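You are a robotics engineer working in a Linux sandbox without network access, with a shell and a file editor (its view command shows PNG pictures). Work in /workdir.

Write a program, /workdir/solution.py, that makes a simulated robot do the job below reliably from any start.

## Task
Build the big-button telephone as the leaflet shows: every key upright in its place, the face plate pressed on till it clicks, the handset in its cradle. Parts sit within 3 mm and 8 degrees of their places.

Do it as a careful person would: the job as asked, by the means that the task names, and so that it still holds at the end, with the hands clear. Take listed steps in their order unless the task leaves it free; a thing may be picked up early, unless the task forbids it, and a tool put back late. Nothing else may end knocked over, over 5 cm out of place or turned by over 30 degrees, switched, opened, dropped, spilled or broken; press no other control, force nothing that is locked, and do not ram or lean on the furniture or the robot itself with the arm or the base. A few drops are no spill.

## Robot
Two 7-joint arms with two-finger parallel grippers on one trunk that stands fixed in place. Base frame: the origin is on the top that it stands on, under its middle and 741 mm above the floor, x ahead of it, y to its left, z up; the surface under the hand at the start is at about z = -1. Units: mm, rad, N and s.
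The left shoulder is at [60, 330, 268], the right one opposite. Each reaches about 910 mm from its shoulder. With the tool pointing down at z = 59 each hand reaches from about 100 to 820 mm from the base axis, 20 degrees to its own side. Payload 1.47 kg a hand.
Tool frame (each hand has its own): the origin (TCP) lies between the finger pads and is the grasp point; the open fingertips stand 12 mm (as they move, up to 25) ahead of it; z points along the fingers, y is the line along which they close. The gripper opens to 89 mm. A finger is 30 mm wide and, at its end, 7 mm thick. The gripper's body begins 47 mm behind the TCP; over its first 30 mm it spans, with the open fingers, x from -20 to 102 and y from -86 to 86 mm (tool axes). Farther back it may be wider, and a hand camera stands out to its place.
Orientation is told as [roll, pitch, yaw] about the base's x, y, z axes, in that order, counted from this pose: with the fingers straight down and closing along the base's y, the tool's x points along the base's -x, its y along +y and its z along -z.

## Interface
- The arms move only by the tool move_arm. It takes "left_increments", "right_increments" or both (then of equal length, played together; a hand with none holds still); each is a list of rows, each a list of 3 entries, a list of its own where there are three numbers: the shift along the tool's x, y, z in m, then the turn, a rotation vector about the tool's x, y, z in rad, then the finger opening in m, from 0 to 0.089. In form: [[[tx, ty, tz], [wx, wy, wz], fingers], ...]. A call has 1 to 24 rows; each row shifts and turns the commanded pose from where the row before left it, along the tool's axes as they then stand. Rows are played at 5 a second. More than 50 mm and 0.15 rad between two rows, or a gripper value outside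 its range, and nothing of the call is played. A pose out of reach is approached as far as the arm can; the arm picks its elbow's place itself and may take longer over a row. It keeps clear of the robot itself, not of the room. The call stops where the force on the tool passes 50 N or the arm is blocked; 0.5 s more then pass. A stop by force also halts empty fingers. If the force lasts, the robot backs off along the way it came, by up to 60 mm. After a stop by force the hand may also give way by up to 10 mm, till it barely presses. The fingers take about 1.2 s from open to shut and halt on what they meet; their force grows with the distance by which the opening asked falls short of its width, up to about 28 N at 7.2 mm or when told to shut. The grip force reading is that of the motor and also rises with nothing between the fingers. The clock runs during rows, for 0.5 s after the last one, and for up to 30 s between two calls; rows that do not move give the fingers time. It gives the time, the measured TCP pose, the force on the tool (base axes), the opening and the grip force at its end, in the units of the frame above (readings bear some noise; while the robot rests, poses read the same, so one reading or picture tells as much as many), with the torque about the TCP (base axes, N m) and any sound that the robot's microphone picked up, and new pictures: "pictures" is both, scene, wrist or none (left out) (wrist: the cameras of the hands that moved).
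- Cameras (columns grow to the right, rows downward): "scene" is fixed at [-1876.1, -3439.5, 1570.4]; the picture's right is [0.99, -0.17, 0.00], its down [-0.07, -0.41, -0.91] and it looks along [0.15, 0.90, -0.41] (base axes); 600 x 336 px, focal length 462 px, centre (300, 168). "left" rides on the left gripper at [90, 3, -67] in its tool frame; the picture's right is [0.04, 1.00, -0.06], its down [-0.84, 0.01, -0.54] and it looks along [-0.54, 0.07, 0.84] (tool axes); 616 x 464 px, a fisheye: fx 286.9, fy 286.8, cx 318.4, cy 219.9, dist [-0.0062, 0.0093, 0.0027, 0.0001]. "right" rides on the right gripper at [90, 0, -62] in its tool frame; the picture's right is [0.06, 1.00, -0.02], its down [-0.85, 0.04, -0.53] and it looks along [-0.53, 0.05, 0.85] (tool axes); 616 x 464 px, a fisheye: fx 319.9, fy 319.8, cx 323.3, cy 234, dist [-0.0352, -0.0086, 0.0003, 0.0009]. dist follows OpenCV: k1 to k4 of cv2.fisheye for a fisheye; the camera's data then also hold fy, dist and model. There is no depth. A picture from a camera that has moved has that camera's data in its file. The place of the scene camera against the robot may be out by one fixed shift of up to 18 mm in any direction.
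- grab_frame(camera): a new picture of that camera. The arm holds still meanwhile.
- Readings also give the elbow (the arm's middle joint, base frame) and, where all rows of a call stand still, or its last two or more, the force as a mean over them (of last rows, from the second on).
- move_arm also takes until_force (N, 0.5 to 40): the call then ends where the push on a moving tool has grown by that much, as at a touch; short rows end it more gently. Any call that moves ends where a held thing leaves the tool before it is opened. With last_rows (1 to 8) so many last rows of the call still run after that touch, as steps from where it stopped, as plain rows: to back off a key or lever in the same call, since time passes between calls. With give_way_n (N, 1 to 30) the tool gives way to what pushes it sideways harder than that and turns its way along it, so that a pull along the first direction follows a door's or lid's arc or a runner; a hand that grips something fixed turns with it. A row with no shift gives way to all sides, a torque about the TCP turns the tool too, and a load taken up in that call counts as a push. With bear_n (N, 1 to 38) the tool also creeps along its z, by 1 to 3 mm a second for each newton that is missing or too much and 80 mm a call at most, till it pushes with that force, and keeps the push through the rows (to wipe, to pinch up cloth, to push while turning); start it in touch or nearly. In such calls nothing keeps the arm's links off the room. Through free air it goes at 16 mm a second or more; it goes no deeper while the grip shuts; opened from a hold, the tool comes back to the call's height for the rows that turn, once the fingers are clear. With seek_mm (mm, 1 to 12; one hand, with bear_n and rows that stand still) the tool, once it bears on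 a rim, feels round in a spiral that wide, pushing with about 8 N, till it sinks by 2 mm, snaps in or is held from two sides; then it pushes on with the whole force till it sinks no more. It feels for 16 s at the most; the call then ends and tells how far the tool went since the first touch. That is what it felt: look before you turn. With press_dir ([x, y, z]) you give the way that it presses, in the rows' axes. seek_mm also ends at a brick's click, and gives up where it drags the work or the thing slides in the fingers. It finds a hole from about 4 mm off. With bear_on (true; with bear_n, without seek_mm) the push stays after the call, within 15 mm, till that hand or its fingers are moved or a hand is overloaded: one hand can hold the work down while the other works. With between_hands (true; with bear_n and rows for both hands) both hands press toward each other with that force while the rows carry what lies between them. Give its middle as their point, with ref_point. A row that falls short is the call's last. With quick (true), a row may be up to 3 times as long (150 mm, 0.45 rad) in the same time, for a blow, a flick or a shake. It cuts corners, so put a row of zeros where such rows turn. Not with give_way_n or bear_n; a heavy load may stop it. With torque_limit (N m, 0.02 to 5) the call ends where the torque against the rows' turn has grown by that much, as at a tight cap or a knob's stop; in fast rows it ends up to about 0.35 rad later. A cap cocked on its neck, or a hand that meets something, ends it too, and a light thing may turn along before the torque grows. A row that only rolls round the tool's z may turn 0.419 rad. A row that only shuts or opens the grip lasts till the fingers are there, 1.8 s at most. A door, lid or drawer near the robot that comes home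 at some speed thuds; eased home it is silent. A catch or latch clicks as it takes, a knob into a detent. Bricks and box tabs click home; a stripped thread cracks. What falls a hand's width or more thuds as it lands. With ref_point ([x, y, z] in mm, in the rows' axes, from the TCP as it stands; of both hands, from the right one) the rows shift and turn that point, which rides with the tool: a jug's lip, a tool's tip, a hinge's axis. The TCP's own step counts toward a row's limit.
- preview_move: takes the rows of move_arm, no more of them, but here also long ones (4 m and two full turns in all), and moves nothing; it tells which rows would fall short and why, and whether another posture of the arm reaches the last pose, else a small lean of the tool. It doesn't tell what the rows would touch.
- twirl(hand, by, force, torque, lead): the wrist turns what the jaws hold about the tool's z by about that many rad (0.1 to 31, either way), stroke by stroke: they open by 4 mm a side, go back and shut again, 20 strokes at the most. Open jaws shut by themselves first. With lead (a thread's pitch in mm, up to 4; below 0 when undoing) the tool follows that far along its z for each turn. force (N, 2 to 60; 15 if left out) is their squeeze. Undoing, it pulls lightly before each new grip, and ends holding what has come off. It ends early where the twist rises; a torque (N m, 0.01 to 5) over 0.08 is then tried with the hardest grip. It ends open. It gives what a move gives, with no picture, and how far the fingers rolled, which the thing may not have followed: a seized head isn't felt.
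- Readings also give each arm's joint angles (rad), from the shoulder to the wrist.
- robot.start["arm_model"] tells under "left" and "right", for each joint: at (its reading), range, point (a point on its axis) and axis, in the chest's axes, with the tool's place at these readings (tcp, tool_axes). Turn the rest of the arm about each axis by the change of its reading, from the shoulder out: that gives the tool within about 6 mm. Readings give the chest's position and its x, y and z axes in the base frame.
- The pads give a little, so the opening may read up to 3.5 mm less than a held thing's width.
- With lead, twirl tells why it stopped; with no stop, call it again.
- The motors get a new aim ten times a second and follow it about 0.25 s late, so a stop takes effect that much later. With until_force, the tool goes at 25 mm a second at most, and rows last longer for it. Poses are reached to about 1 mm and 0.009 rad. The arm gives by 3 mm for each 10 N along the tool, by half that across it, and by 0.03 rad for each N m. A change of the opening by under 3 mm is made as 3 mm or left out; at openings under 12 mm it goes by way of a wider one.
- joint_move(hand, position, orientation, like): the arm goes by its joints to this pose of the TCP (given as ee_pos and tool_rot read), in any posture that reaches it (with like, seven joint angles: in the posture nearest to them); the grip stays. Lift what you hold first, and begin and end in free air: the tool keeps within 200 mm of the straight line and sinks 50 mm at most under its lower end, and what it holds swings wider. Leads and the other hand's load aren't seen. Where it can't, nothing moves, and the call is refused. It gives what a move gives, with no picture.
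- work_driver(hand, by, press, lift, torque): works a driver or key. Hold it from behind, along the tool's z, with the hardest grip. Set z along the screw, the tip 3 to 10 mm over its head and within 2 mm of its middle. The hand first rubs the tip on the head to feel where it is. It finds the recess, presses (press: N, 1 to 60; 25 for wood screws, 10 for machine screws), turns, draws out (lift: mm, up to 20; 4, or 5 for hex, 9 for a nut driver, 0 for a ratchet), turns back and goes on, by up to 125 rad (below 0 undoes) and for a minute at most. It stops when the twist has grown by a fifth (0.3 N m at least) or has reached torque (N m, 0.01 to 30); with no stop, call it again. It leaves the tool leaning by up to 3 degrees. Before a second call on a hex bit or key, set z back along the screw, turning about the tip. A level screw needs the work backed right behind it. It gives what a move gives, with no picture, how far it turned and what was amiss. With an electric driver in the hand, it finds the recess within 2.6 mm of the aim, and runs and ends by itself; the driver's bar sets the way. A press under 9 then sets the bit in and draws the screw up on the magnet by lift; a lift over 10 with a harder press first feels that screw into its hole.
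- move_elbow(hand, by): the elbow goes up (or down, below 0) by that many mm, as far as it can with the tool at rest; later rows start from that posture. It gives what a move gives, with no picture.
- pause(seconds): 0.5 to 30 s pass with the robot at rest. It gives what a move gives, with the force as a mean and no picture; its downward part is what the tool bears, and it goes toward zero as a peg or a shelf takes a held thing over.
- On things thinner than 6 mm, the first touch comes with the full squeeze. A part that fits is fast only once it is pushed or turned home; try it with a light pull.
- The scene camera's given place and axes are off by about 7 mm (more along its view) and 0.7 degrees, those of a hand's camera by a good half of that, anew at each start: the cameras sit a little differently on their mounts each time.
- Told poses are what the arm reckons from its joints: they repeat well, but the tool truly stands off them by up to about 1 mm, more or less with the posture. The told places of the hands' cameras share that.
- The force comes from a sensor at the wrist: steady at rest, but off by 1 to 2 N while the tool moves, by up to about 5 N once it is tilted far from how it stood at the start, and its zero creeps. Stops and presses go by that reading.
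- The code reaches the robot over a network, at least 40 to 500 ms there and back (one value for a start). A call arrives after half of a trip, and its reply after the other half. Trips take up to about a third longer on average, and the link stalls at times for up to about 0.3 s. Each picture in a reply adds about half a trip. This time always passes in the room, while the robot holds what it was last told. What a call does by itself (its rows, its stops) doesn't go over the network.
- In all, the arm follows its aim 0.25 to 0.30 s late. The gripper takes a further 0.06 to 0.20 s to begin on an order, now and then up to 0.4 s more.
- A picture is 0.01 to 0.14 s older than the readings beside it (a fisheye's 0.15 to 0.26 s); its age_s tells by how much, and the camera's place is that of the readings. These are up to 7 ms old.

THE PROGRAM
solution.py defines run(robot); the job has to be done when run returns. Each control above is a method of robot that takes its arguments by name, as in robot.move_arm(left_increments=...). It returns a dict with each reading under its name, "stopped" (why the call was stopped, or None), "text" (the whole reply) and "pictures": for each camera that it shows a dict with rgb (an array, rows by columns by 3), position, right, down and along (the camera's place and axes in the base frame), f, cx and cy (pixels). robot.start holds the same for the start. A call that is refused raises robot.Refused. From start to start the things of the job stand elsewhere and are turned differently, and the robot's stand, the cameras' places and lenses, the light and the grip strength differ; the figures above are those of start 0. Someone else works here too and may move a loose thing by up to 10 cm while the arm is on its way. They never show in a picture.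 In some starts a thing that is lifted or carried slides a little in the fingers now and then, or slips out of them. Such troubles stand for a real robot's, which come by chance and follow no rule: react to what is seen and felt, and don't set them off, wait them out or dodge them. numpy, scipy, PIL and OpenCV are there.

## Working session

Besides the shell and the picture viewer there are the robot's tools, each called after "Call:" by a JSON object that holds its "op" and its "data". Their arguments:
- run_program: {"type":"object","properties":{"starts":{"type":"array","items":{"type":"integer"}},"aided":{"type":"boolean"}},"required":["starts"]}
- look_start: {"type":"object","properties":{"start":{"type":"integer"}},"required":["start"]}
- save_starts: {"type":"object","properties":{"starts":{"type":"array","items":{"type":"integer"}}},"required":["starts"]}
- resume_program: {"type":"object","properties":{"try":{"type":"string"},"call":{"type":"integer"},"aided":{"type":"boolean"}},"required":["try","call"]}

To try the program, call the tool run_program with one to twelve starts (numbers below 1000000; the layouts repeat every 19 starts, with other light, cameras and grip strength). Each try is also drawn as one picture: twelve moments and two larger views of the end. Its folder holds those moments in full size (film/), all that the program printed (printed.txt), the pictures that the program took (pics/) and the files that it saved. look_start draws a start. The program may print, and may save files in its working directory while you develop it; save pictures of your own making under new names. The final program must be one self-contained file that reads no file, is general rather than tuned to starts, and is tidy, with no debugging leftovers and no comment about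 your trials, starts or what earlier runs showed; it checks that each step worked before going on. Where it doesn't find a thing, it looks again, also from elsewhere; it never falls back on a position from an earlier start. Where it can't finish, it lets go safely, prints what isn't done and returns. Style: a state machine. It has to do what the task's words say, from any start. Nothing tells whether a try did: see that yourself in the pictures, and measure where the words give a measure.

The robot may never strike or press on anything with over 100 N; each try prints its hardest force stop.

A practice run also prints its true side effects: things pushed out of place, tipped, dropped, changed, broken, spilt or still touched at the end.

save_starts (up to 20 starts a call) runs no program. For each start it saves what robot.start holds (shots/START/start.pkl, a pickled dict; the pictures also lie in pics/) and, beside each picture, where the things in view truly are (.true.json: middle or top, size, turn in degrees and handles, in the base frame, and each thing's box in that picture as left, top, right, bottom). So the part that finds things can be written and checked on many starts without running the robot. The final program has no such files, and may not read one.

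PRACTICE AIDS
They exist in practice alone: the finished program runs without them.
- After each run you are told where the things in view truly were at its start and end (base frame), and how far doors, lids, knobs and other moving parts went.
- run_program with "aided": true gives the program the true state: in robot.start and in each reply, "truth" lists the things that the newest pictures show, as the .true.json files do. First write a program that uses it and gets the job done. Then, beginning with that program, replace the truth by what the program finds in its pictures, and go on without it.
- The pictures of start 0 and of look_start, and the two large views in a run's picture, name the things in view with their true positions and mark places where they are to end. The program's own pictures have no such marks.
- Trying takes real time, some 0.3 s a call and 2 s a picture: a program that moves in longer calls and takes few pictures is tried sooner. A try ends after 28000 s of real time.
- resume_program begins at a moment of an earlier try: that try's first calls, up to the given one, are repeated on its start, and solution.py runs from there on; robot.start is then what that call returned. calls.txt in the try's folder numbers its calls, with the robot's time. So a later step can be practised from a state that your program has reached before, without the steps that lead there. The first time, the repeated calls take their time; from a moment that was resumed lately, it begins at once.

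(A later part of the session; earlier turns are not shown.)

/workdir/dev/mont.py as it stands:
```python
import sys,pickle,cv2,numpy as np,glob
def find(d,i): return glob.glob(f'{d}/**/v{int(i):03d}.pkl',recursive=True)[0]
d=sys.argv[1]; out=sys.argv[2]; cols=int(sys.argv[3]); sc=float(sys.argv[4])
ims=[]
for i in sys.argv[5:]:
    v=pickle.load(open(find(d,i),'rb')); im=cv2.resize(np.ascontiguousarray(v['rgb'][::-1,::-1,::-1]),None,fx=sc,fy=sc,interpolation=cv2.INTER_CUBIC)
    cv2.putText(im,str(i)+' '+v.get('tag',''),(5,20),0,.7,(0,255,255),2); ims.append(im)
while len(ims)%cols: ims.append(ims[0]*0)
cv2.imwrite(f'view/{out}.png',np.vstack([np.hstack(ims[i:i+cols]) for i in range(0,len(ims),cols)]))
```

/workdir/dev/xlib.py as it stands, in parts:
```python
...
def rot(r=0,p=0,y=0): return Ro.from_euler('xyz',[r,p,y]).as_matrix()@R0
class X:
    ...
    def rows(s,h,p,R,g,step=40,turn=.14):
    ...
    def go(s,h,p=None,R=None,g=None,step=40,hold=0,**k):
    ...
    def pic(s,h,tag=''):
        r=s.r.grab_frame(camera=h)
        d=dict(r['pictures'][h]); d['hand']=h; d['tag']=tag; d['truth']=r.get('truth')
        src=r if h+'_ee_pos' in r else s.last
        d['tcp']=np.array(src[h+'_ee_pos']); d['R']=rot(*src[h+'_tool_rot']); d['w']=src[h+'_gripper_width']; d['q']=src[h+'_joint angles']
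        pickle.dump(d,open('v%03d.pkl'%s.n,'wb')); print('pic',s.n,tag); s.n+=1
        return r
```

View /workdir/view/a.png

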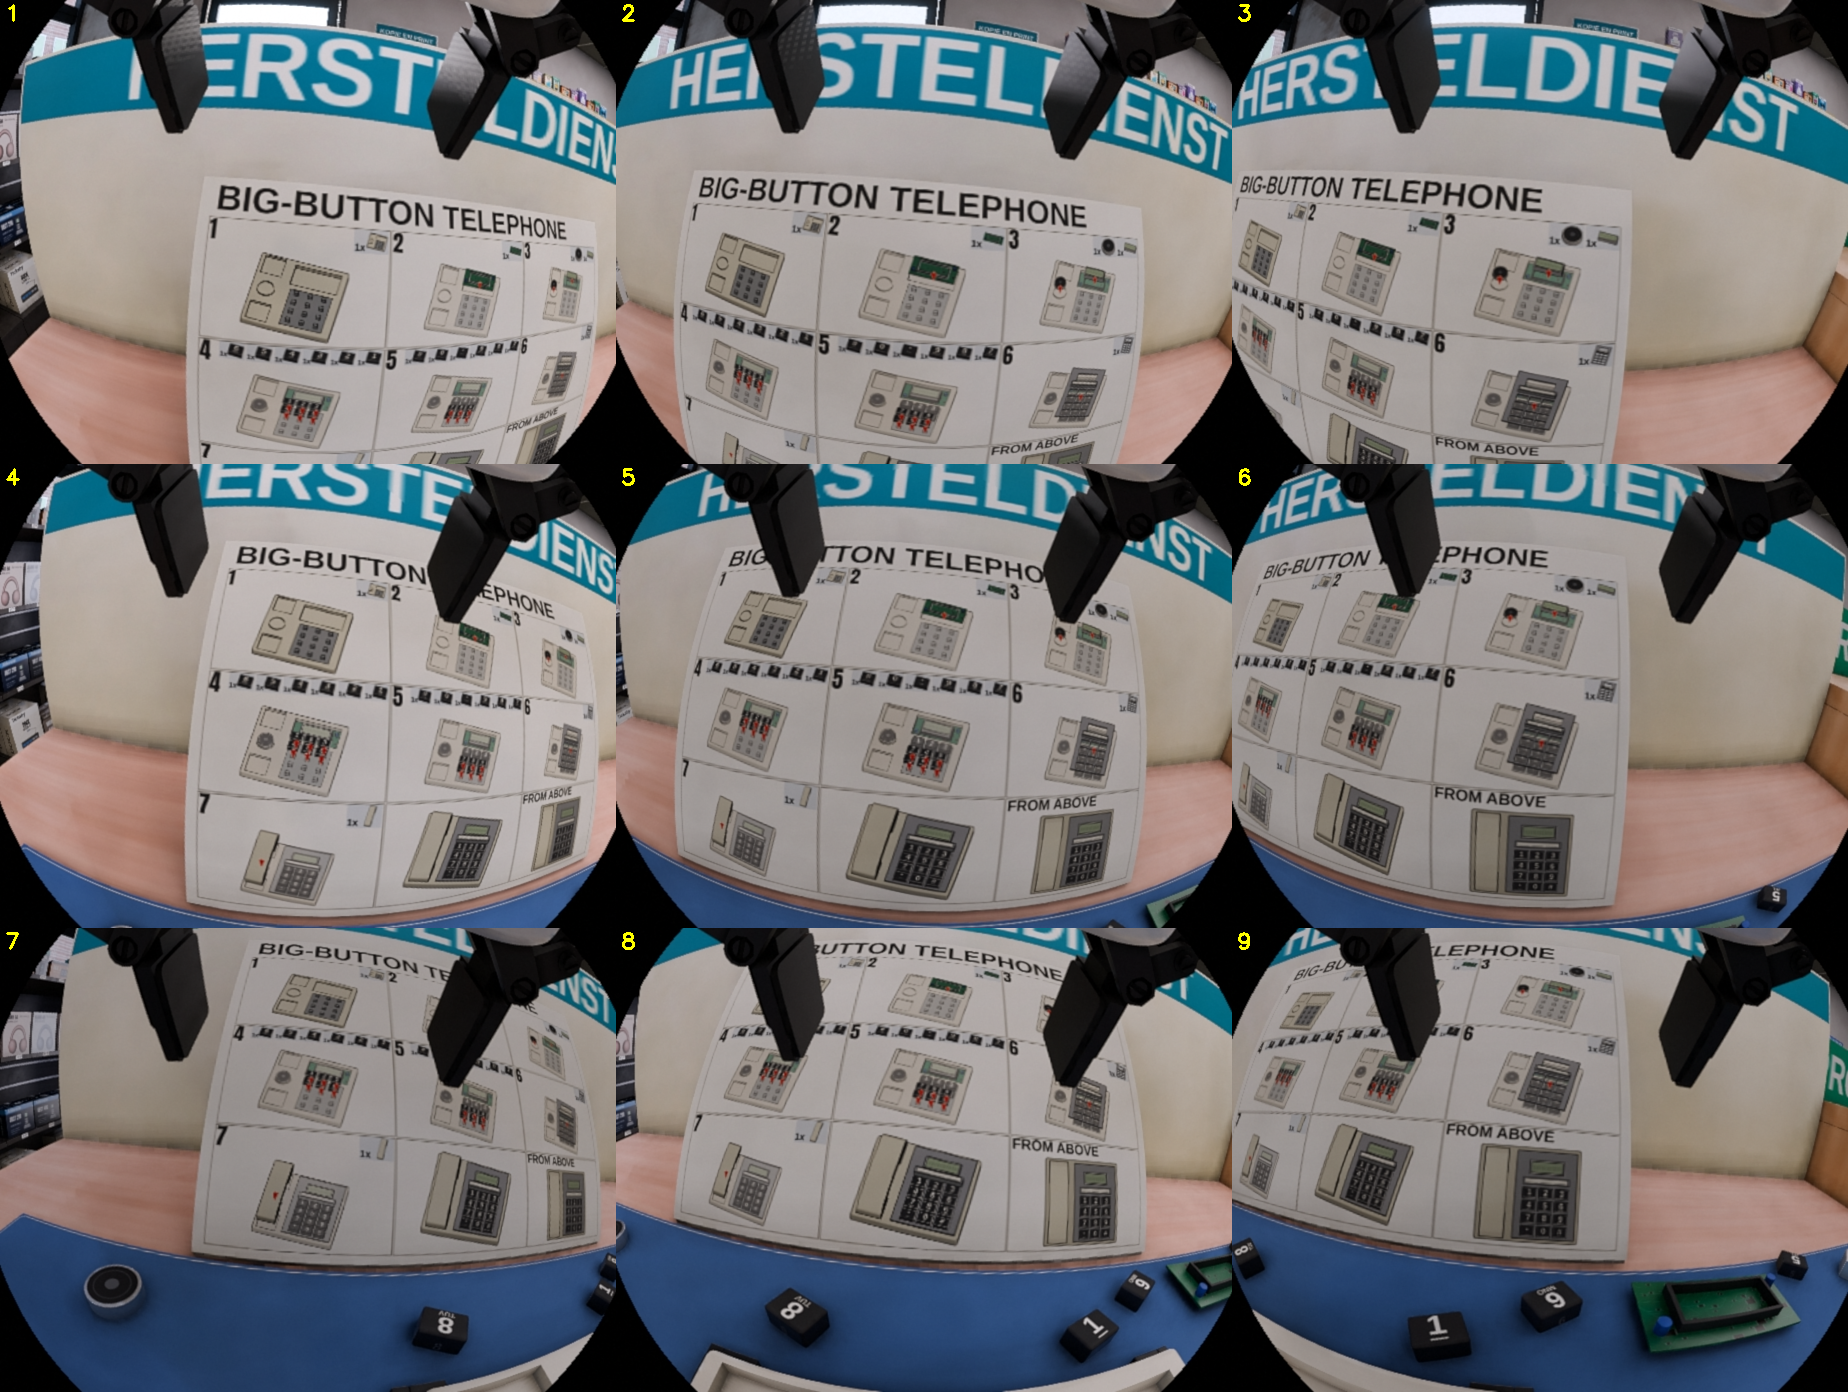

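View /workdir/runs/003_start5/film.png

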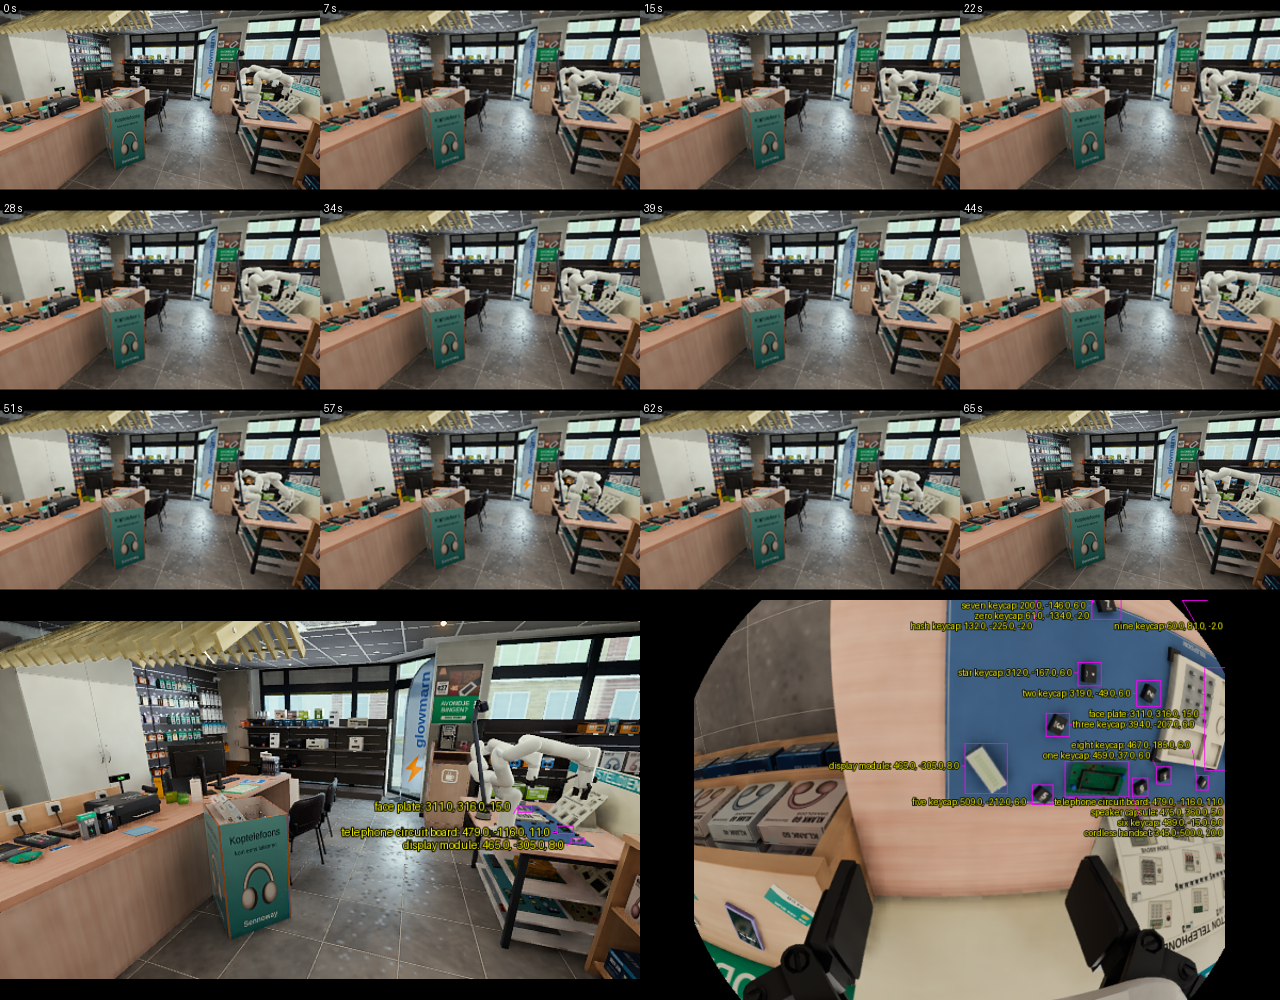

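```bash
cd /workdir; python3 dev/mont.py runs/003_start5 a 2 1.5 10 11 12 13; python3 dev/mont.py runs/003_start5 b 2 1.5 15 16 17 18;  python3 dev/mont.py runs/003_start5 c 2 1.5 19 20 21 23
```

```text
(no output)
```

View /workdir/view/a.png

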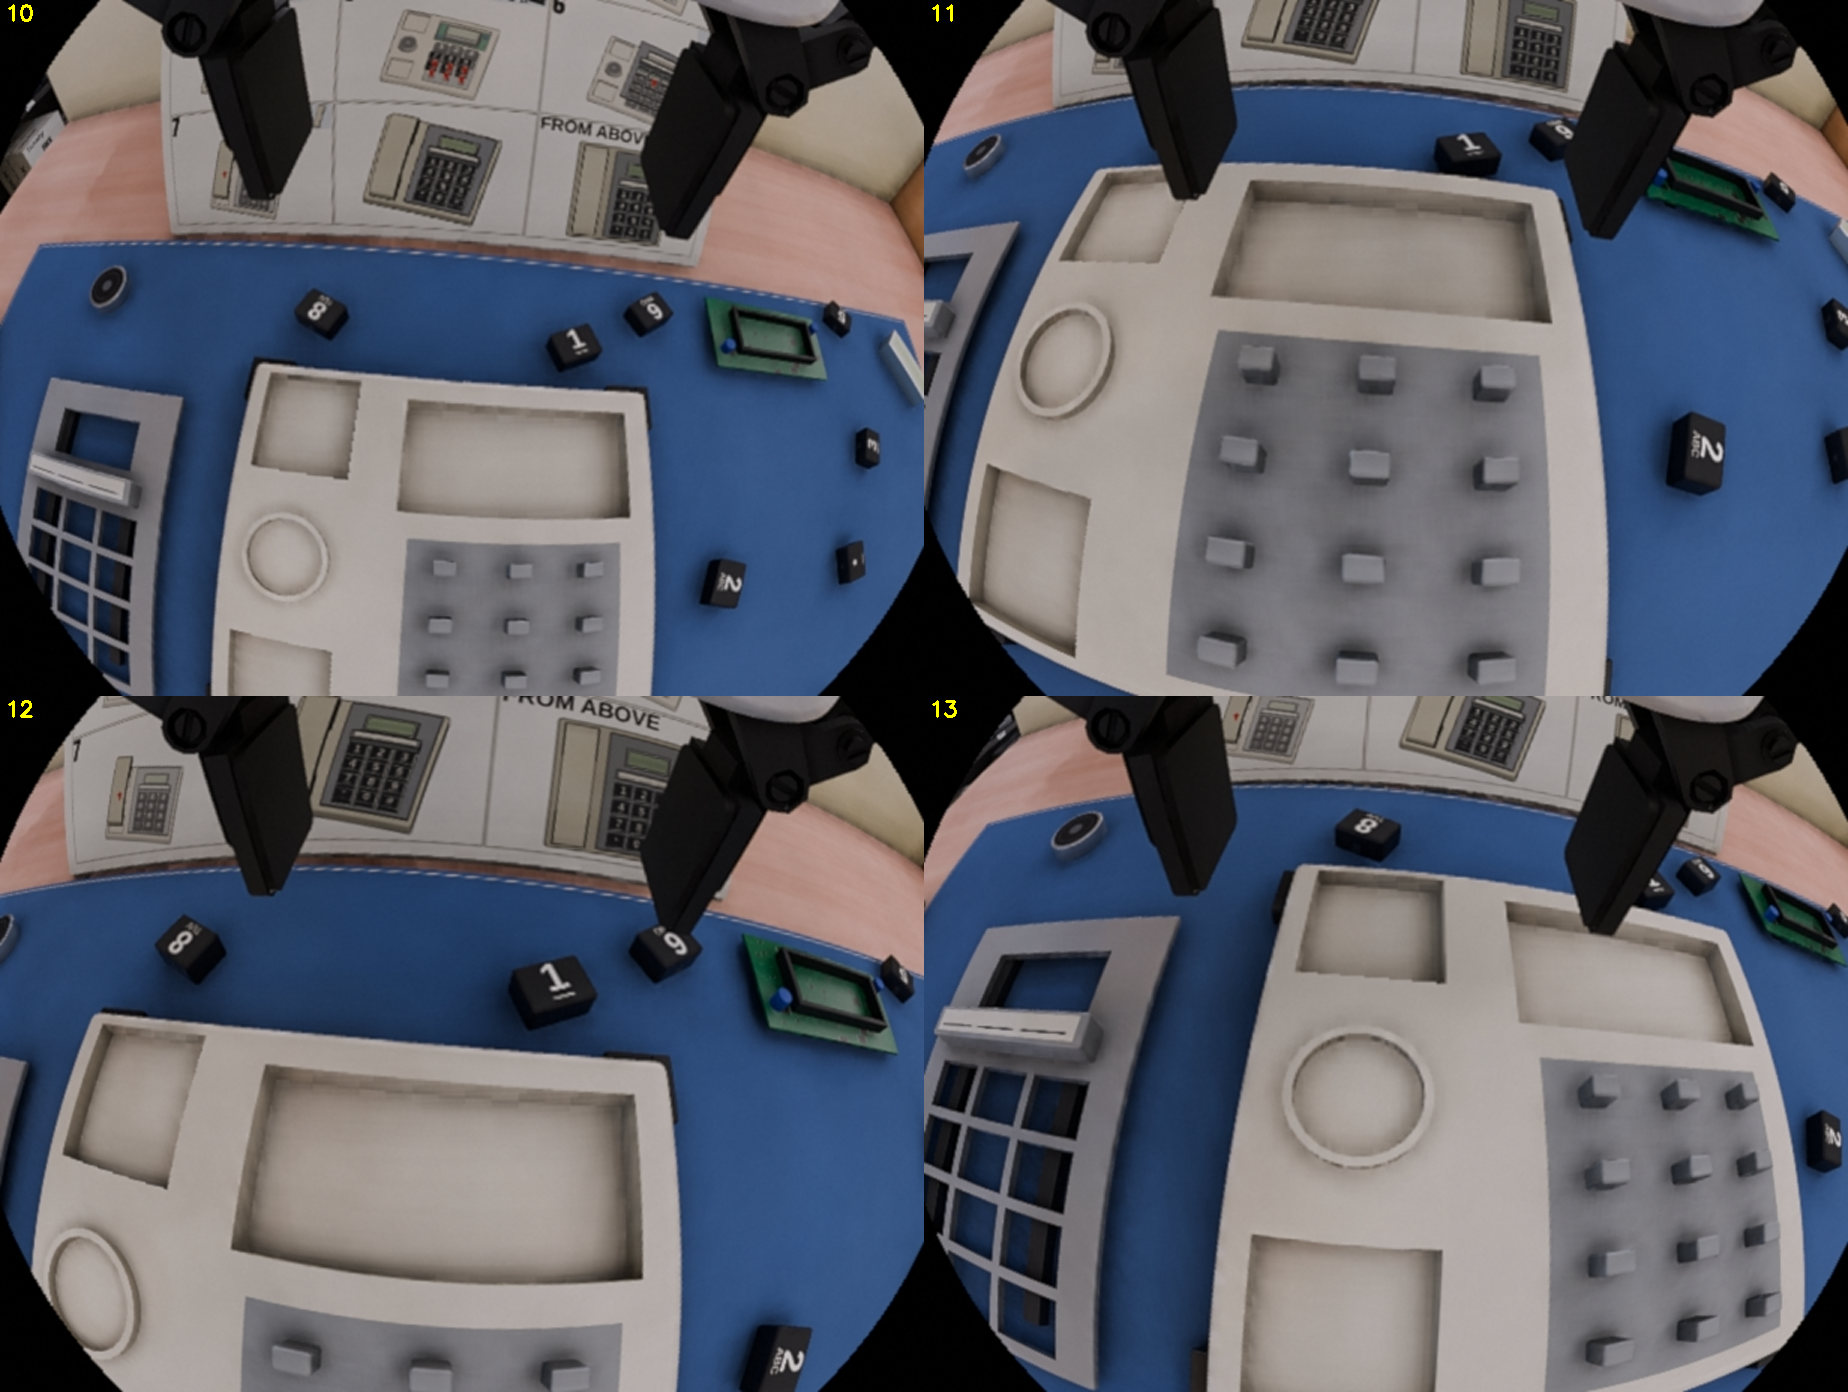

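View /workdir/view/b.png

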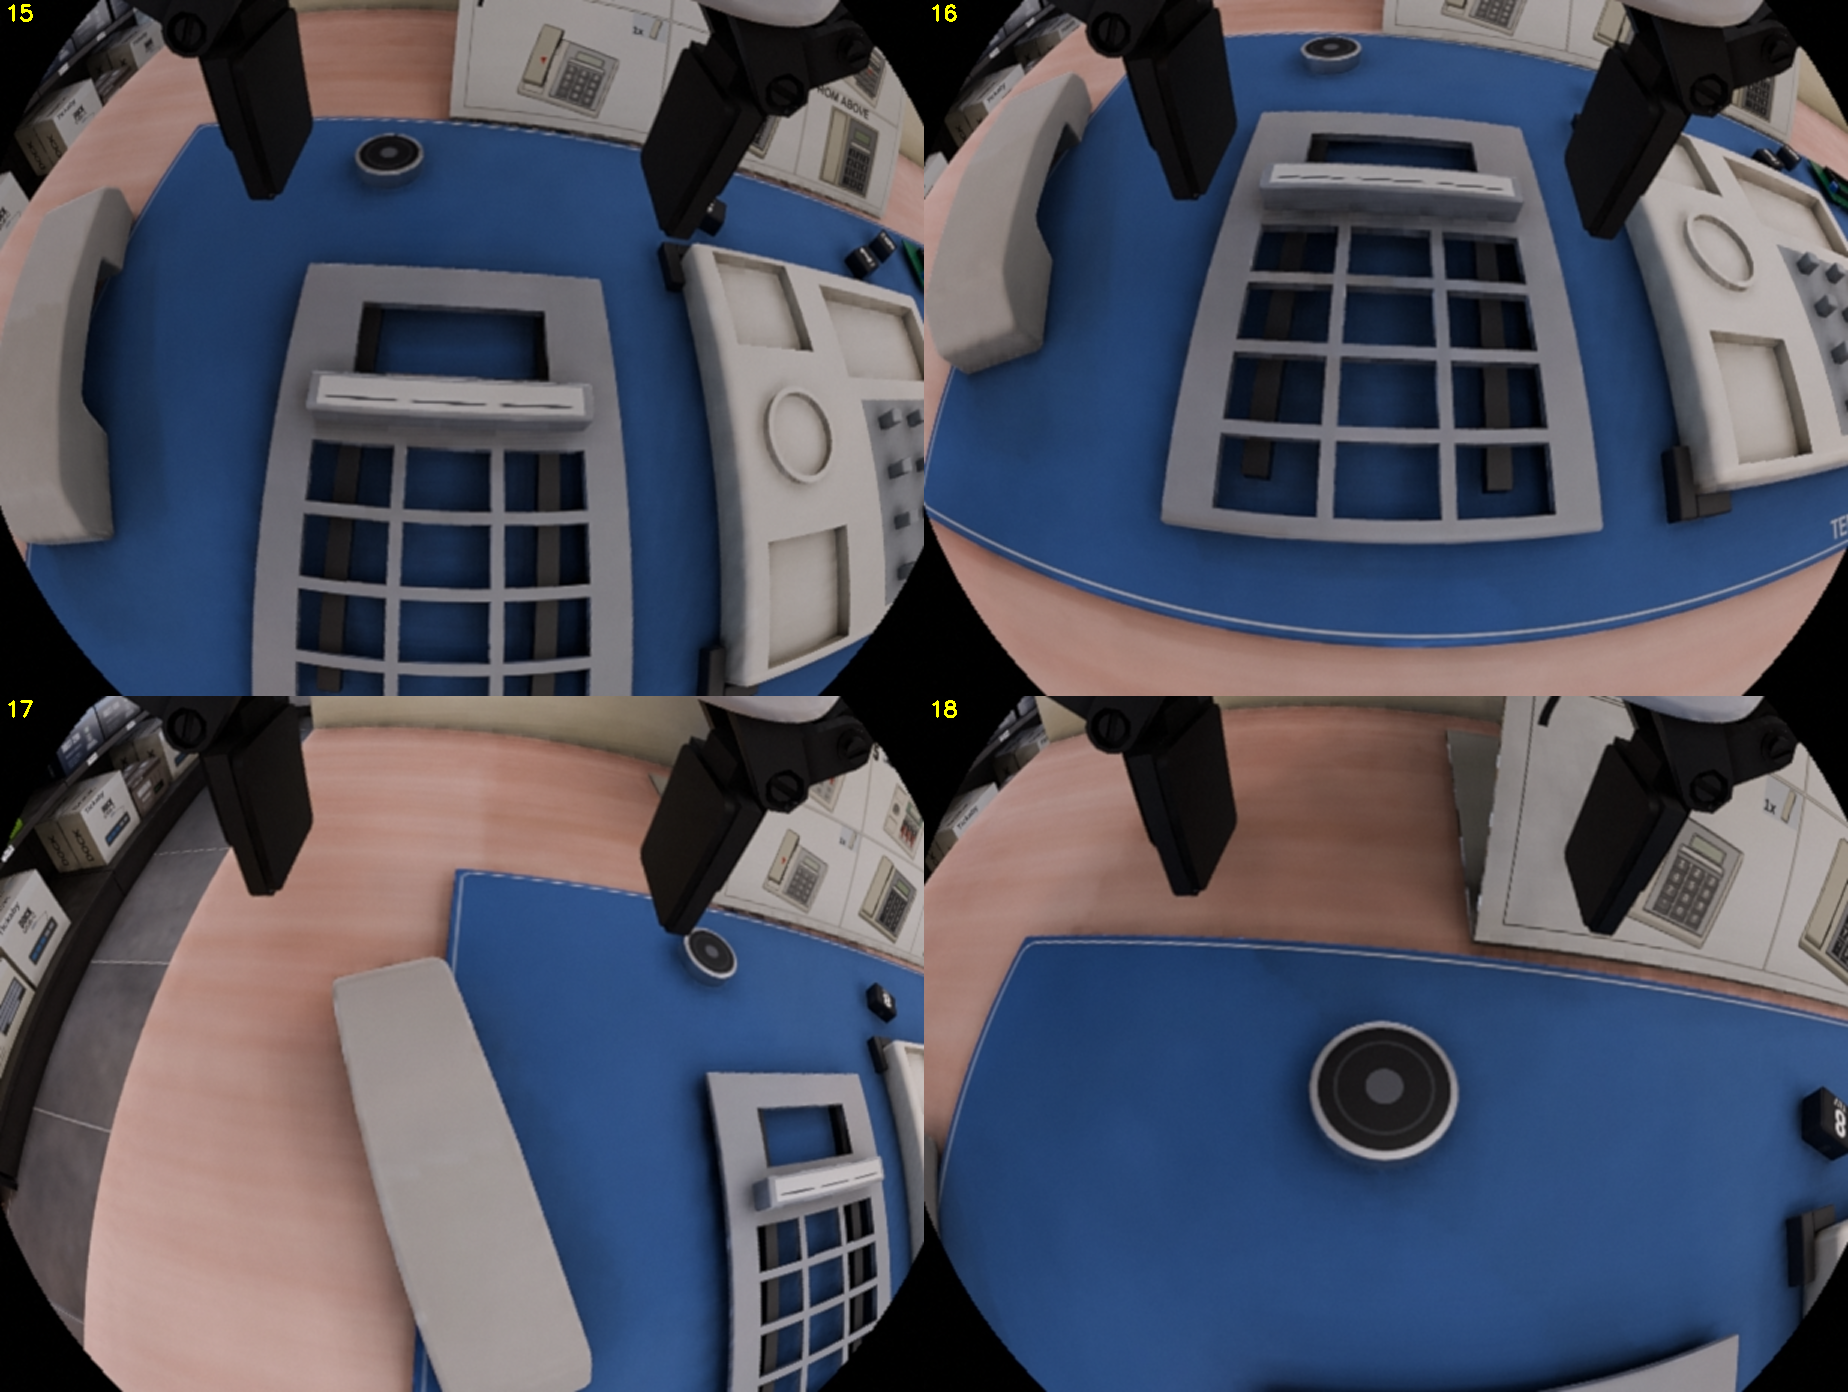

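View /workdir/view/c.png

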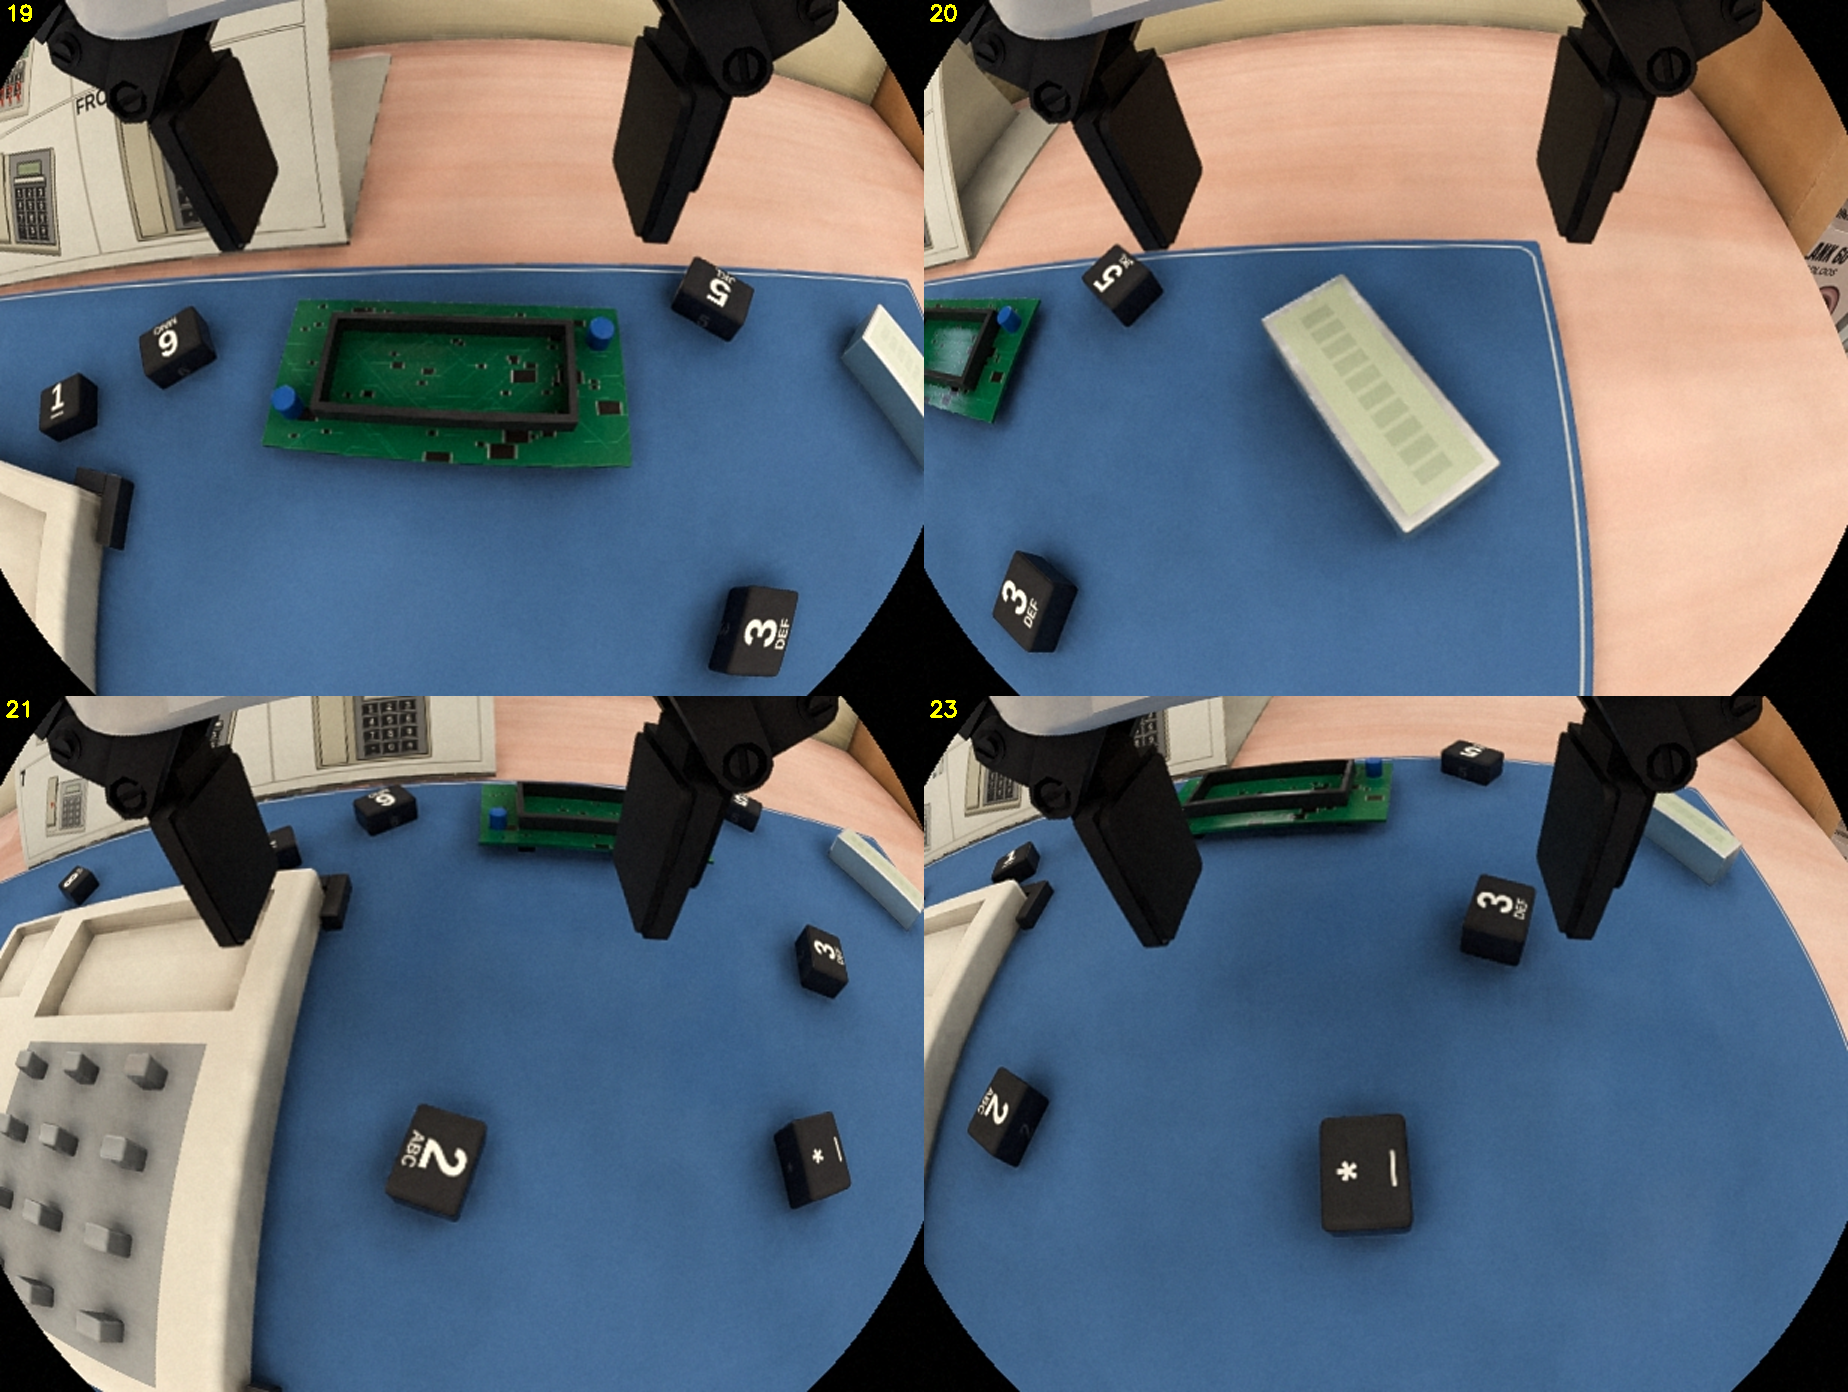

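```bash
cd /workdir; cat > dev/vis.py <<'E'
import numpy as np, cv2, pickle, glob
from scipy.spatial.transform import Rotation as Ro
np.set_printoptions(precision=2,suppress=True,linewidth=200)
def load(d,i): return pickle.load(open(glob.glob(f'/workdir/runs/{d}*/v{int(i):03d}.pkl')[0],'rb'))
def project(v,P):
    Rc=np.array([v['right'],v['down'],v['along']]); q=(P-v['position'])@Rc.T
    r=np.hypot(q[...,0],q[...,1])+1e-9; t=np.arctan2(r,q[...,2]); k=v['dist']; t2=t*t
    td=t*(1+t2*(k[0]+t2*(k[1]+t2*(k[2]+t2*k[3]))))
    return np.stack([v['cx']+v['f']*td*q[...,0]/r, v['cy']+v['fy']*td*q[...,1]/r],-1)
def rect(v,c,yaw,w,h,res=4,grid=False):
    u=(np.arange(int(w*res))+.5)/res-w/2; t=h/2-(np.arange(int(h*res))+.5)/res
    U,V=np.meshgrid(u,t); a=np.radians(yaw)
    P=np.stack([c[0]+U*np.cos(a)-V*np.sin(a),c[1]+U*np.sin(a)+V*np.cos(a),U*0+c[2]],-1)
    m=project(v,P).astype(np.float32)
    im=cv2.remap(np.ascontiguousarray(v['rgb'][...,::-1]),m[...,0],m[...,1],cv2.INTER_CUBIC)
    if grid:
        for x in range(-200,201,10):
            X=int((x+w/2)*res); Y=int((h/2-x)*res)
            cv2.line(im,(X,0),(X,8),(0,255,255)); cv2.line(im,(0,Y),(8,Y),(0,255,255))
            if x%20==0: cv2.putText(im,str(x),(X-10,20),0,.35,(0,255,255)); cv2.putText(im,str(x),(10,Y+4),0,.35,(0,255,255))
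    return im
E
cd dev; python3 -c "
from vis import *
a=rect(load('003',11),[330,106,24],-90,230,220,4,True)
b=rect(load('003',16),[311,316,9],-88,200,220,4,True)
c=rect(load('003',19),[479,-116,15],-93,120,80,6,True)
d=rect(load('003',20),[465,-305,17],36,100,48,10,True)
cv2.imwrite('../view/a.png',np.vstack([np.hstack([a,b]),np.hstack([c,d])]))
"
```

```text
(no output)
```

View /workdir/view/a.png

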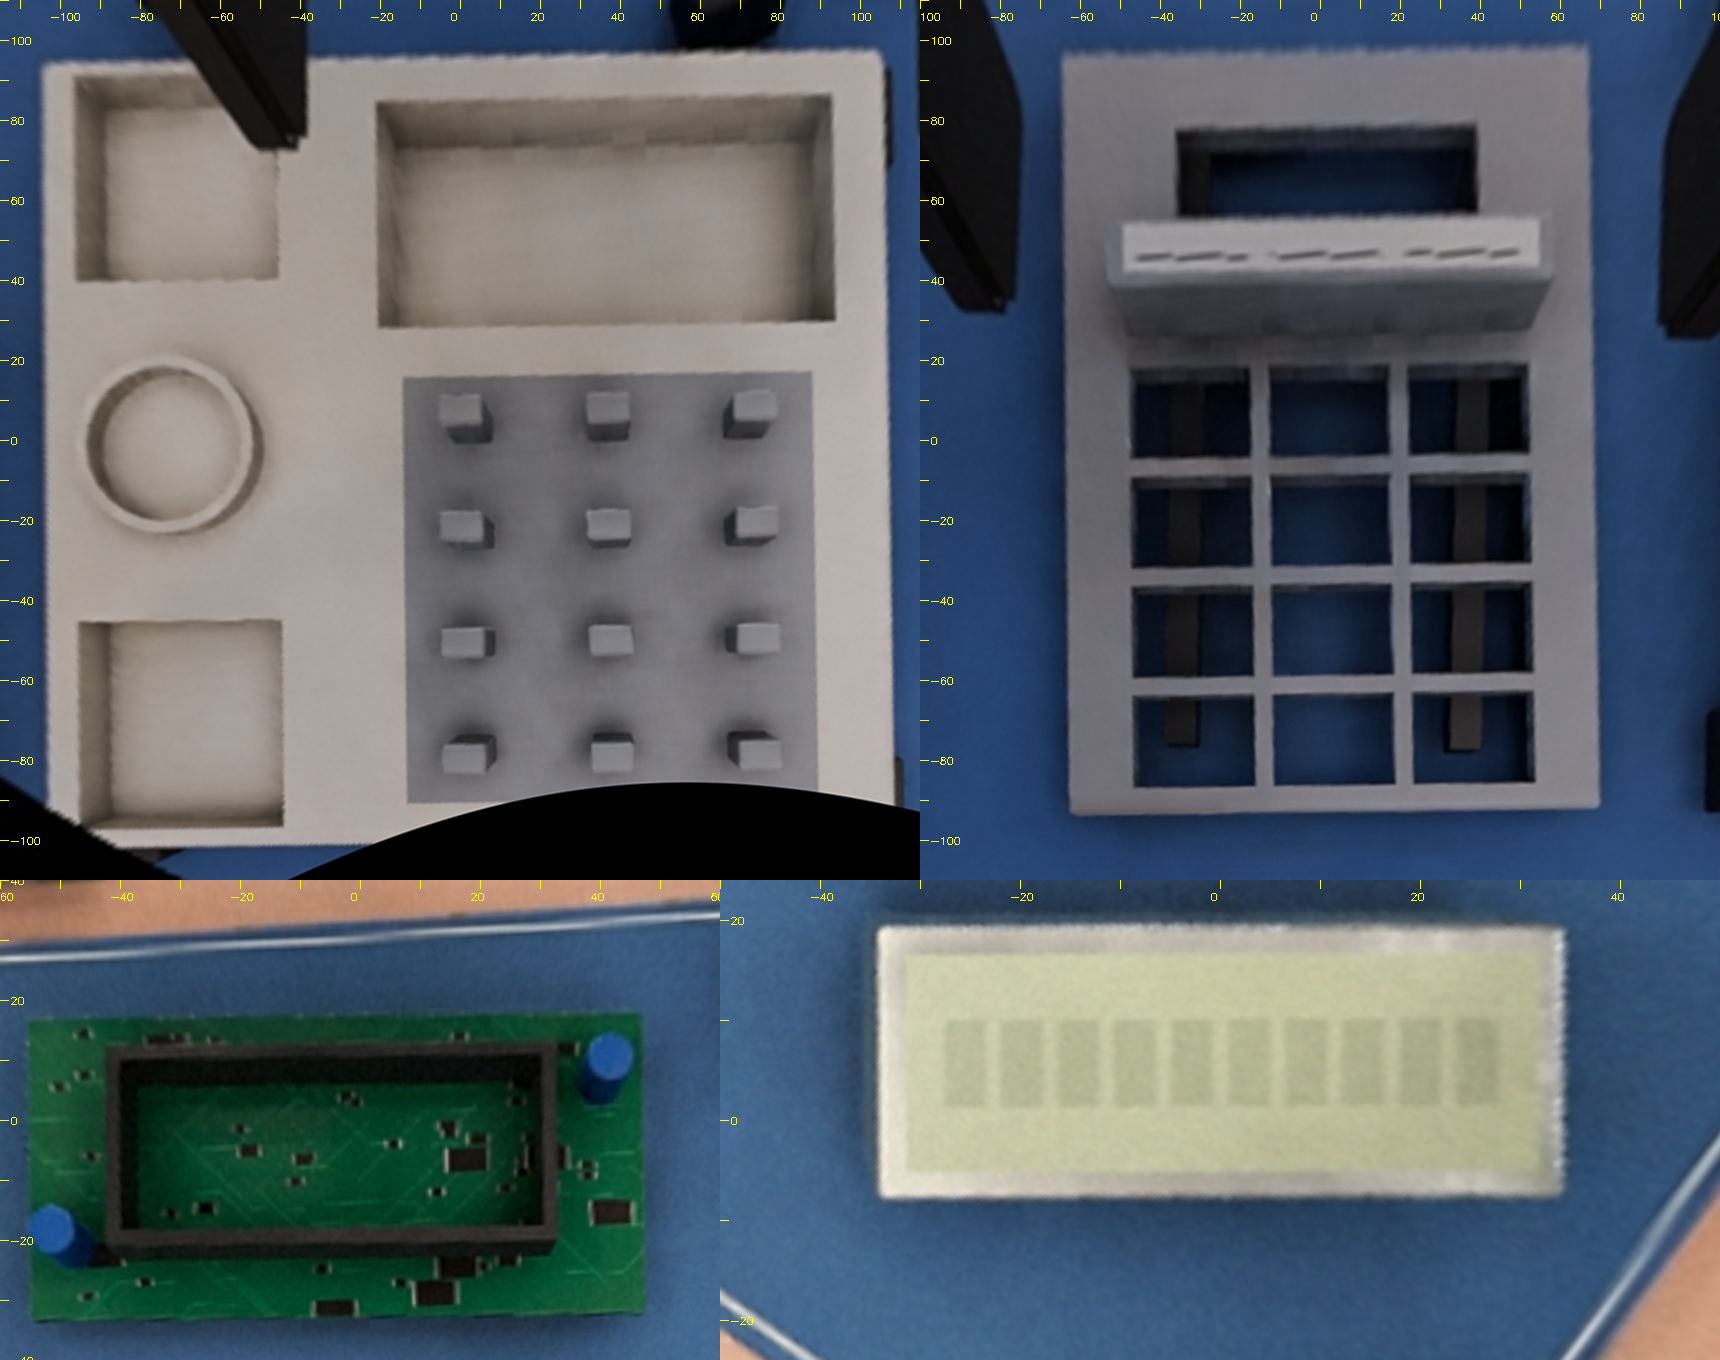

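```bash
cd /workdir; cat > dev/x2.py <<'E'
def run(robot):
    x=X(robot)
    T={t['name']:t for t in robot.start['truth']}
    h='right'
    def raw(rows,**k):
        x.last=robot.move_arm(**{h+'_increments':rows},**k); L=x.last
        print('  raw',len(rows),rows[0],L['time'],L[h+'_ee_pos'],L[h+'_tool_rot'],L[h+'_contact_force'],L[h+'_gripper_width'],L[h+'_grip_force'],L['stopped'])
    x.go('left',[400,400,250],rot())
    x.go(h,[330,-120,150],rot())
    z=[[0,0,0],[0,0,0],.089]
    raw([z]);raw([z]);raw([z]*5)
    for i in range(3): raw([[[0,.0002,0],[0,0,0],.089]])
    for i in range(3): raw([[[0.0005,0,0],[0,0,0],.089]])
    for i in range(2): raw([[[-0.0005,0,0],[0,0,0],.089]])
    raw([[[0,.04,0],[0,0,0],.089]]*2); raw([z]); raw([[[0,-.04,0],[0,0,0],.089]]*2); raw([[[0,.04,0],[0,0,0],.089]]*2);raw([[[0,-.04,0],[0,0,0],.089]]*2); raw([z]); raw([z])
    r=robot.pause(seconds=1); print(r[h+'_ee_pos'])
    x.go(h,[250,-100,300],rot(0,.4,0)); x.pic(h)
    x.go(h,[200,0,300],rot(0,.8,0)); x.pic(h)
    x.go(h,[330,-120,150],rot())
    # touch the mat
    x.go(h,[330,-110,45],rot(),g=0,hold=3)
    raw([[[0,0,.002],[0,0,0],0]]*20,until_force=3); print(x.last['text'])
    raw([[[0,0,0],[0,0,0],0]]*3)
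    for i in range(5): raw([[[0,0,-.0004],[0,0,0],0]]+[[[0,0,0],[0,0,0],0]]*2)
    k=T['two keycap']; c=k['centre']; yaw=np.radians(k['yaw']-180)
    x.go(h,[330,-110,60],rot(),g=36,hold=3)
    x.go(h,[c[0],c[1],60],rot(0,0,yaw)); x.pic(h)
    x.go(h,[c[0],c[1],13-5+25],rot(0,0,yaw)); x.pic(h)
    raw([[[0,0,0],[0,0,0],0.012]]); x.grip[h]=12; x.pic(h)
    x.go(h,[c[0],c[1],100],rot(0,0,yaw)); x.pic(h)
    x.go(h,[330,0,200],rot(1.4,0,0)); x.pic(h)
    x.go('left',[400,130,190],rot(-1.2,0,0)); x.pic('left')
    x.go('left',[400,90,190],rot(-1.4,0,0)); x.pic('left')
    x.go('left',[400,60,195],rot(-1.57,0,0)); x.pic('left')
    x.go('left',[415,45,195],rot(-1.57,0,0)); x.pic('left')
    x.go('left',[400,300,250],rot())
    x.go(h,[330,0,150],rot())
    x.go('left',[330,140,80],rot(0,0,-1.57)); x.pic('left')
    x.go(h,[330,0,150],rot(0,0,1.57));  x.pic('left')
    x.go('left',[400,400,250],rot())
    x.go(h,[c[0],c[1],60],rot(0,0,yaw))
    x.go(h,[c[0],c[1],33.5],rot(0,0,yaw)); x.go(h,g=36);x.go(h,[c[0],c[1],100],rot(0,0,yaw))
E
cat dev/xlib.py dev/x2.py > solution.py
```

```text
(no output)
```

Call:
{"op": "run_program", "data": {"starts": [5], "aided": true}}

```text
start 5: the program ran to its end; ended at 90 s after 64 calls; force stops 0; side effects: none; picture: runs/004_start5/film.png
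truly, at the start (base frame, mm): telephone circuit board middle [479.0, -116.0, 11.0], turned -93.0 degrees; display module middle [465.0, -305.0, 8.0], turned 36.0 degrees; speaker capsule middle [475.0, 360.0, 5.0], turned 4.0 degrees; one keycap middle [459.0, 37.0, 6.0], turned -66.0 degrees; two keycap middle [319.0, -49.0, 6.0], turned 163.0 degrees; three keycap middle [394.0, -207.0, 6.0], turned -19.0 degrees; five keycap middle [509.0, -212.0, 6.0], turned 55.0 degrees; six keycap middle [489.0, -15.0, 6.0], turned 123.0 degrees; seven keycap middle [200.0, -146.0, 6.0], turned 110.0 degrees; eight keycap middle [467.0, 185.0, 6.0], turned 64.0 degrees; star keycap middle [312.0, -167.0, 6.0], turned 5.0 degrees; hash keycap middle [132.0, -225.0, -2.0], turned 81.0 degrees; cordless handset middle [345.0, 500.0, 20.0], turned -69.0 degrees; face plate middle [311.0, 316.0, 15.0], turned -88.0 degrees; telephone leaflet middle [633.0, 133.0, 119.0], turned -89.0 degrees; telephone base middle [330.0, 106.0, 16.0], turned -90.0 degrees
truly, at the end (base frame, mm): telephone circuit board middle [479.0, -116.0, 11.0], turned -93.0 degrees; display module middle [465.0, -305.0, 8.0], turned 36.0 degrees; speaker capsule middle [475.0, 360.0, 5.0], turned 4.0 degrees; one keycap middle [459.0, 37.0, 6.0], turned -66.0 degrees; two keycap middle [319.0, -49.0, 6.0], turned 163.0 degrees; three keycap middle [394.0, -207.0, 6.0], turned -19.0 degrees; five keycap middle [509.0, -212.0, 6.0], turned 55.0 degrees; seven keycap middle [200.0, -146.0, 6.0], turned 110.0 degrees; eight keycap middle [467.0, 185.0, 6.0], turned 64.0 degrees; nine keycap middle [60.0, 81.0, -2.0], turned -158.0 degrees; star keycap middle [312.0, -167.0, 6.0], turned 5.0 degrees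; zero keycap middle [61.0, -134.0, -2.0], turned -45.0 degrees; hash keycap middle [132.0, -225.0, -2.0], turned 81.0 degrees; face plate middle [311.0, 316.0, 15.0], turned -88.0 degrees; blue telephone board middle [360.0, 71.0, 0.0], turned -90.0 degrees; telephone base middle [330.0, 106.0, 16.0], turned -90.0 degrees
 19.6 27.7 None
pic 4 
right t 55.2 to [319. -49. 100.] err [-0.5  0.6  0.6] [ 0.11 -0.03 -0.13] F [-0.3, 0.1, 0.0] w 19.6 28.0 j [1.307, -0.087, -0.483, 2.536, -0.063, 0.682, -1.969] None
pic 5 
right t 58.5 to [330   0 200] err [-0.3  0.1 -0.2] [ 0.   -0.   -0.11] F [-0.8, -0.6, -0.1] w 19.6 28.1 j [1.92, -1.422, -1.703, 2.89, -0.134, -0.096, -3.081] None
pic 6 
left t 61.6 to [400 130 190] err [-1.1 -0.4  0.1] [-0.06  0.06 -0.11] F [0.1, 0.5, 0.5] w 88.8 0.1 j [1.497, -1.459, -1.632, 2.693, -0.508, 0.564, -2.773] None
pic 7 
left t 63.2 to [400  90 190] err [ 1.5 -0.2 -0.2] [0.23 0.17 0.23] F [0.3, 0.8, -0.2] w 88.8 0.0 j [1.606, -1.646, -1.782, 2.681, -0.586, 0.436, -2.817] None
pic 8 
left t 64.7 to [400  60 195] err [-0.5 -0.1 -0.6] [-0.23 -0.17 -0.4 ] F [0.2, 1.5, -1.0] w 88.8 0.0 j [1.672, -1.824, -1.883, 2.655, -0.59, 0.377, -2.93] None
pic 9 
left t 66.0 to [415  45 195] err [-0.1  0.3  0.8] [0.29 0.   0.  ] F [0.0, 1.3, -0.5] w 88.8 0.0 j [1.766, -1.819, -1.854, 2.602, -0.597, 0.33, -2.901] None
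pic 10 
left t 69.6 to [400 300 250] err [-0.1  1.  -0.6] [0.   0.   0.52] F [-0.3, -0.4, 0.0] w 88.8 0.1 j [1.288, -0.862, -0.915, 2.365, -0.653, 1.431, -2.44] None
right t 72.3 to [330   0 150] err [-0.1  0.2 -0.2] [-0.11 -0.17 -0.  ] F [-0.1, 0.7, 0.1] w 19.6 28.3 j [1.88, -0.072, -0.984, 2.325, -0.084, 0.857, -2.19] None
left t 75.8 to [330 140  80] err [1.3 4.9 6.3] [-0.11 -0.12  3.27] F [-0.2, 0.1, -0.5] w 88.8 0.0 j [2.217, -2.019, -1.257, 2.592, -1.562, 2.11, -3.06] None
pic 11 
right t 79.4 to [330   0 150] err [-0.2  0.4 -0.5] [-0.29 -0.    0.23] F [-0.6, 0.6, -0.4] w 19.6 28.1 j [2.571, -1.061, -1.389, 2.229, -1.059, 1.401, -3.058] None
pic 12 
left t 82.7 to [400 400 250] err [0.4 0.1 0.7] [ 0.11 -0.11 -0.11] F [-0.2, -0.1, -0.2] w 88.8 0.1 j [1.599, -1.567, -0.894, 2.26, -1.1, 2.072, -2.304] None
right t 86.3 to [319. -49.  60.] err [ 0.3 -0.2  0.3] [ 0.18  0.19 -0.3 ] F [0.0, 0.6, -0.1] w 19.6 28.0 j [2.428, -0.768, -1.625, 2.477, -1.03, 0.937, -1.281] None
right t 87.3 to [319.  -49.   33.5] err [-0.9  0.1 -0.1] [0.27 0.1  0.38] F [-0.3, 0.6, -0.4] w 19.6 27.9 j [2.505, -0.775, -1.74, 2.48, -1.103, 0.878, -1.251] None
right t 88.7 to [318.1 -48.9  33.4] err [ 0.2 -0.2  0.2] [-0.02 -0.05  0.  ] F [0.0, 0.4, 0.0] w 36.0 0.1 j [2.503, -0.775, -1.74, 2.48, -1.103, 0.878, -1.253] None
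right t 89.9 to [319. -49. 100.] err [0.2 0.4 0.1] [ 0.03 -0.31 -0.02] F [0.2, 0.4, -0.7] w 36.0 0.1 j [2.332, -0.771, -1.461, 2.463, -0.942, 1.035, -1.323] None
```

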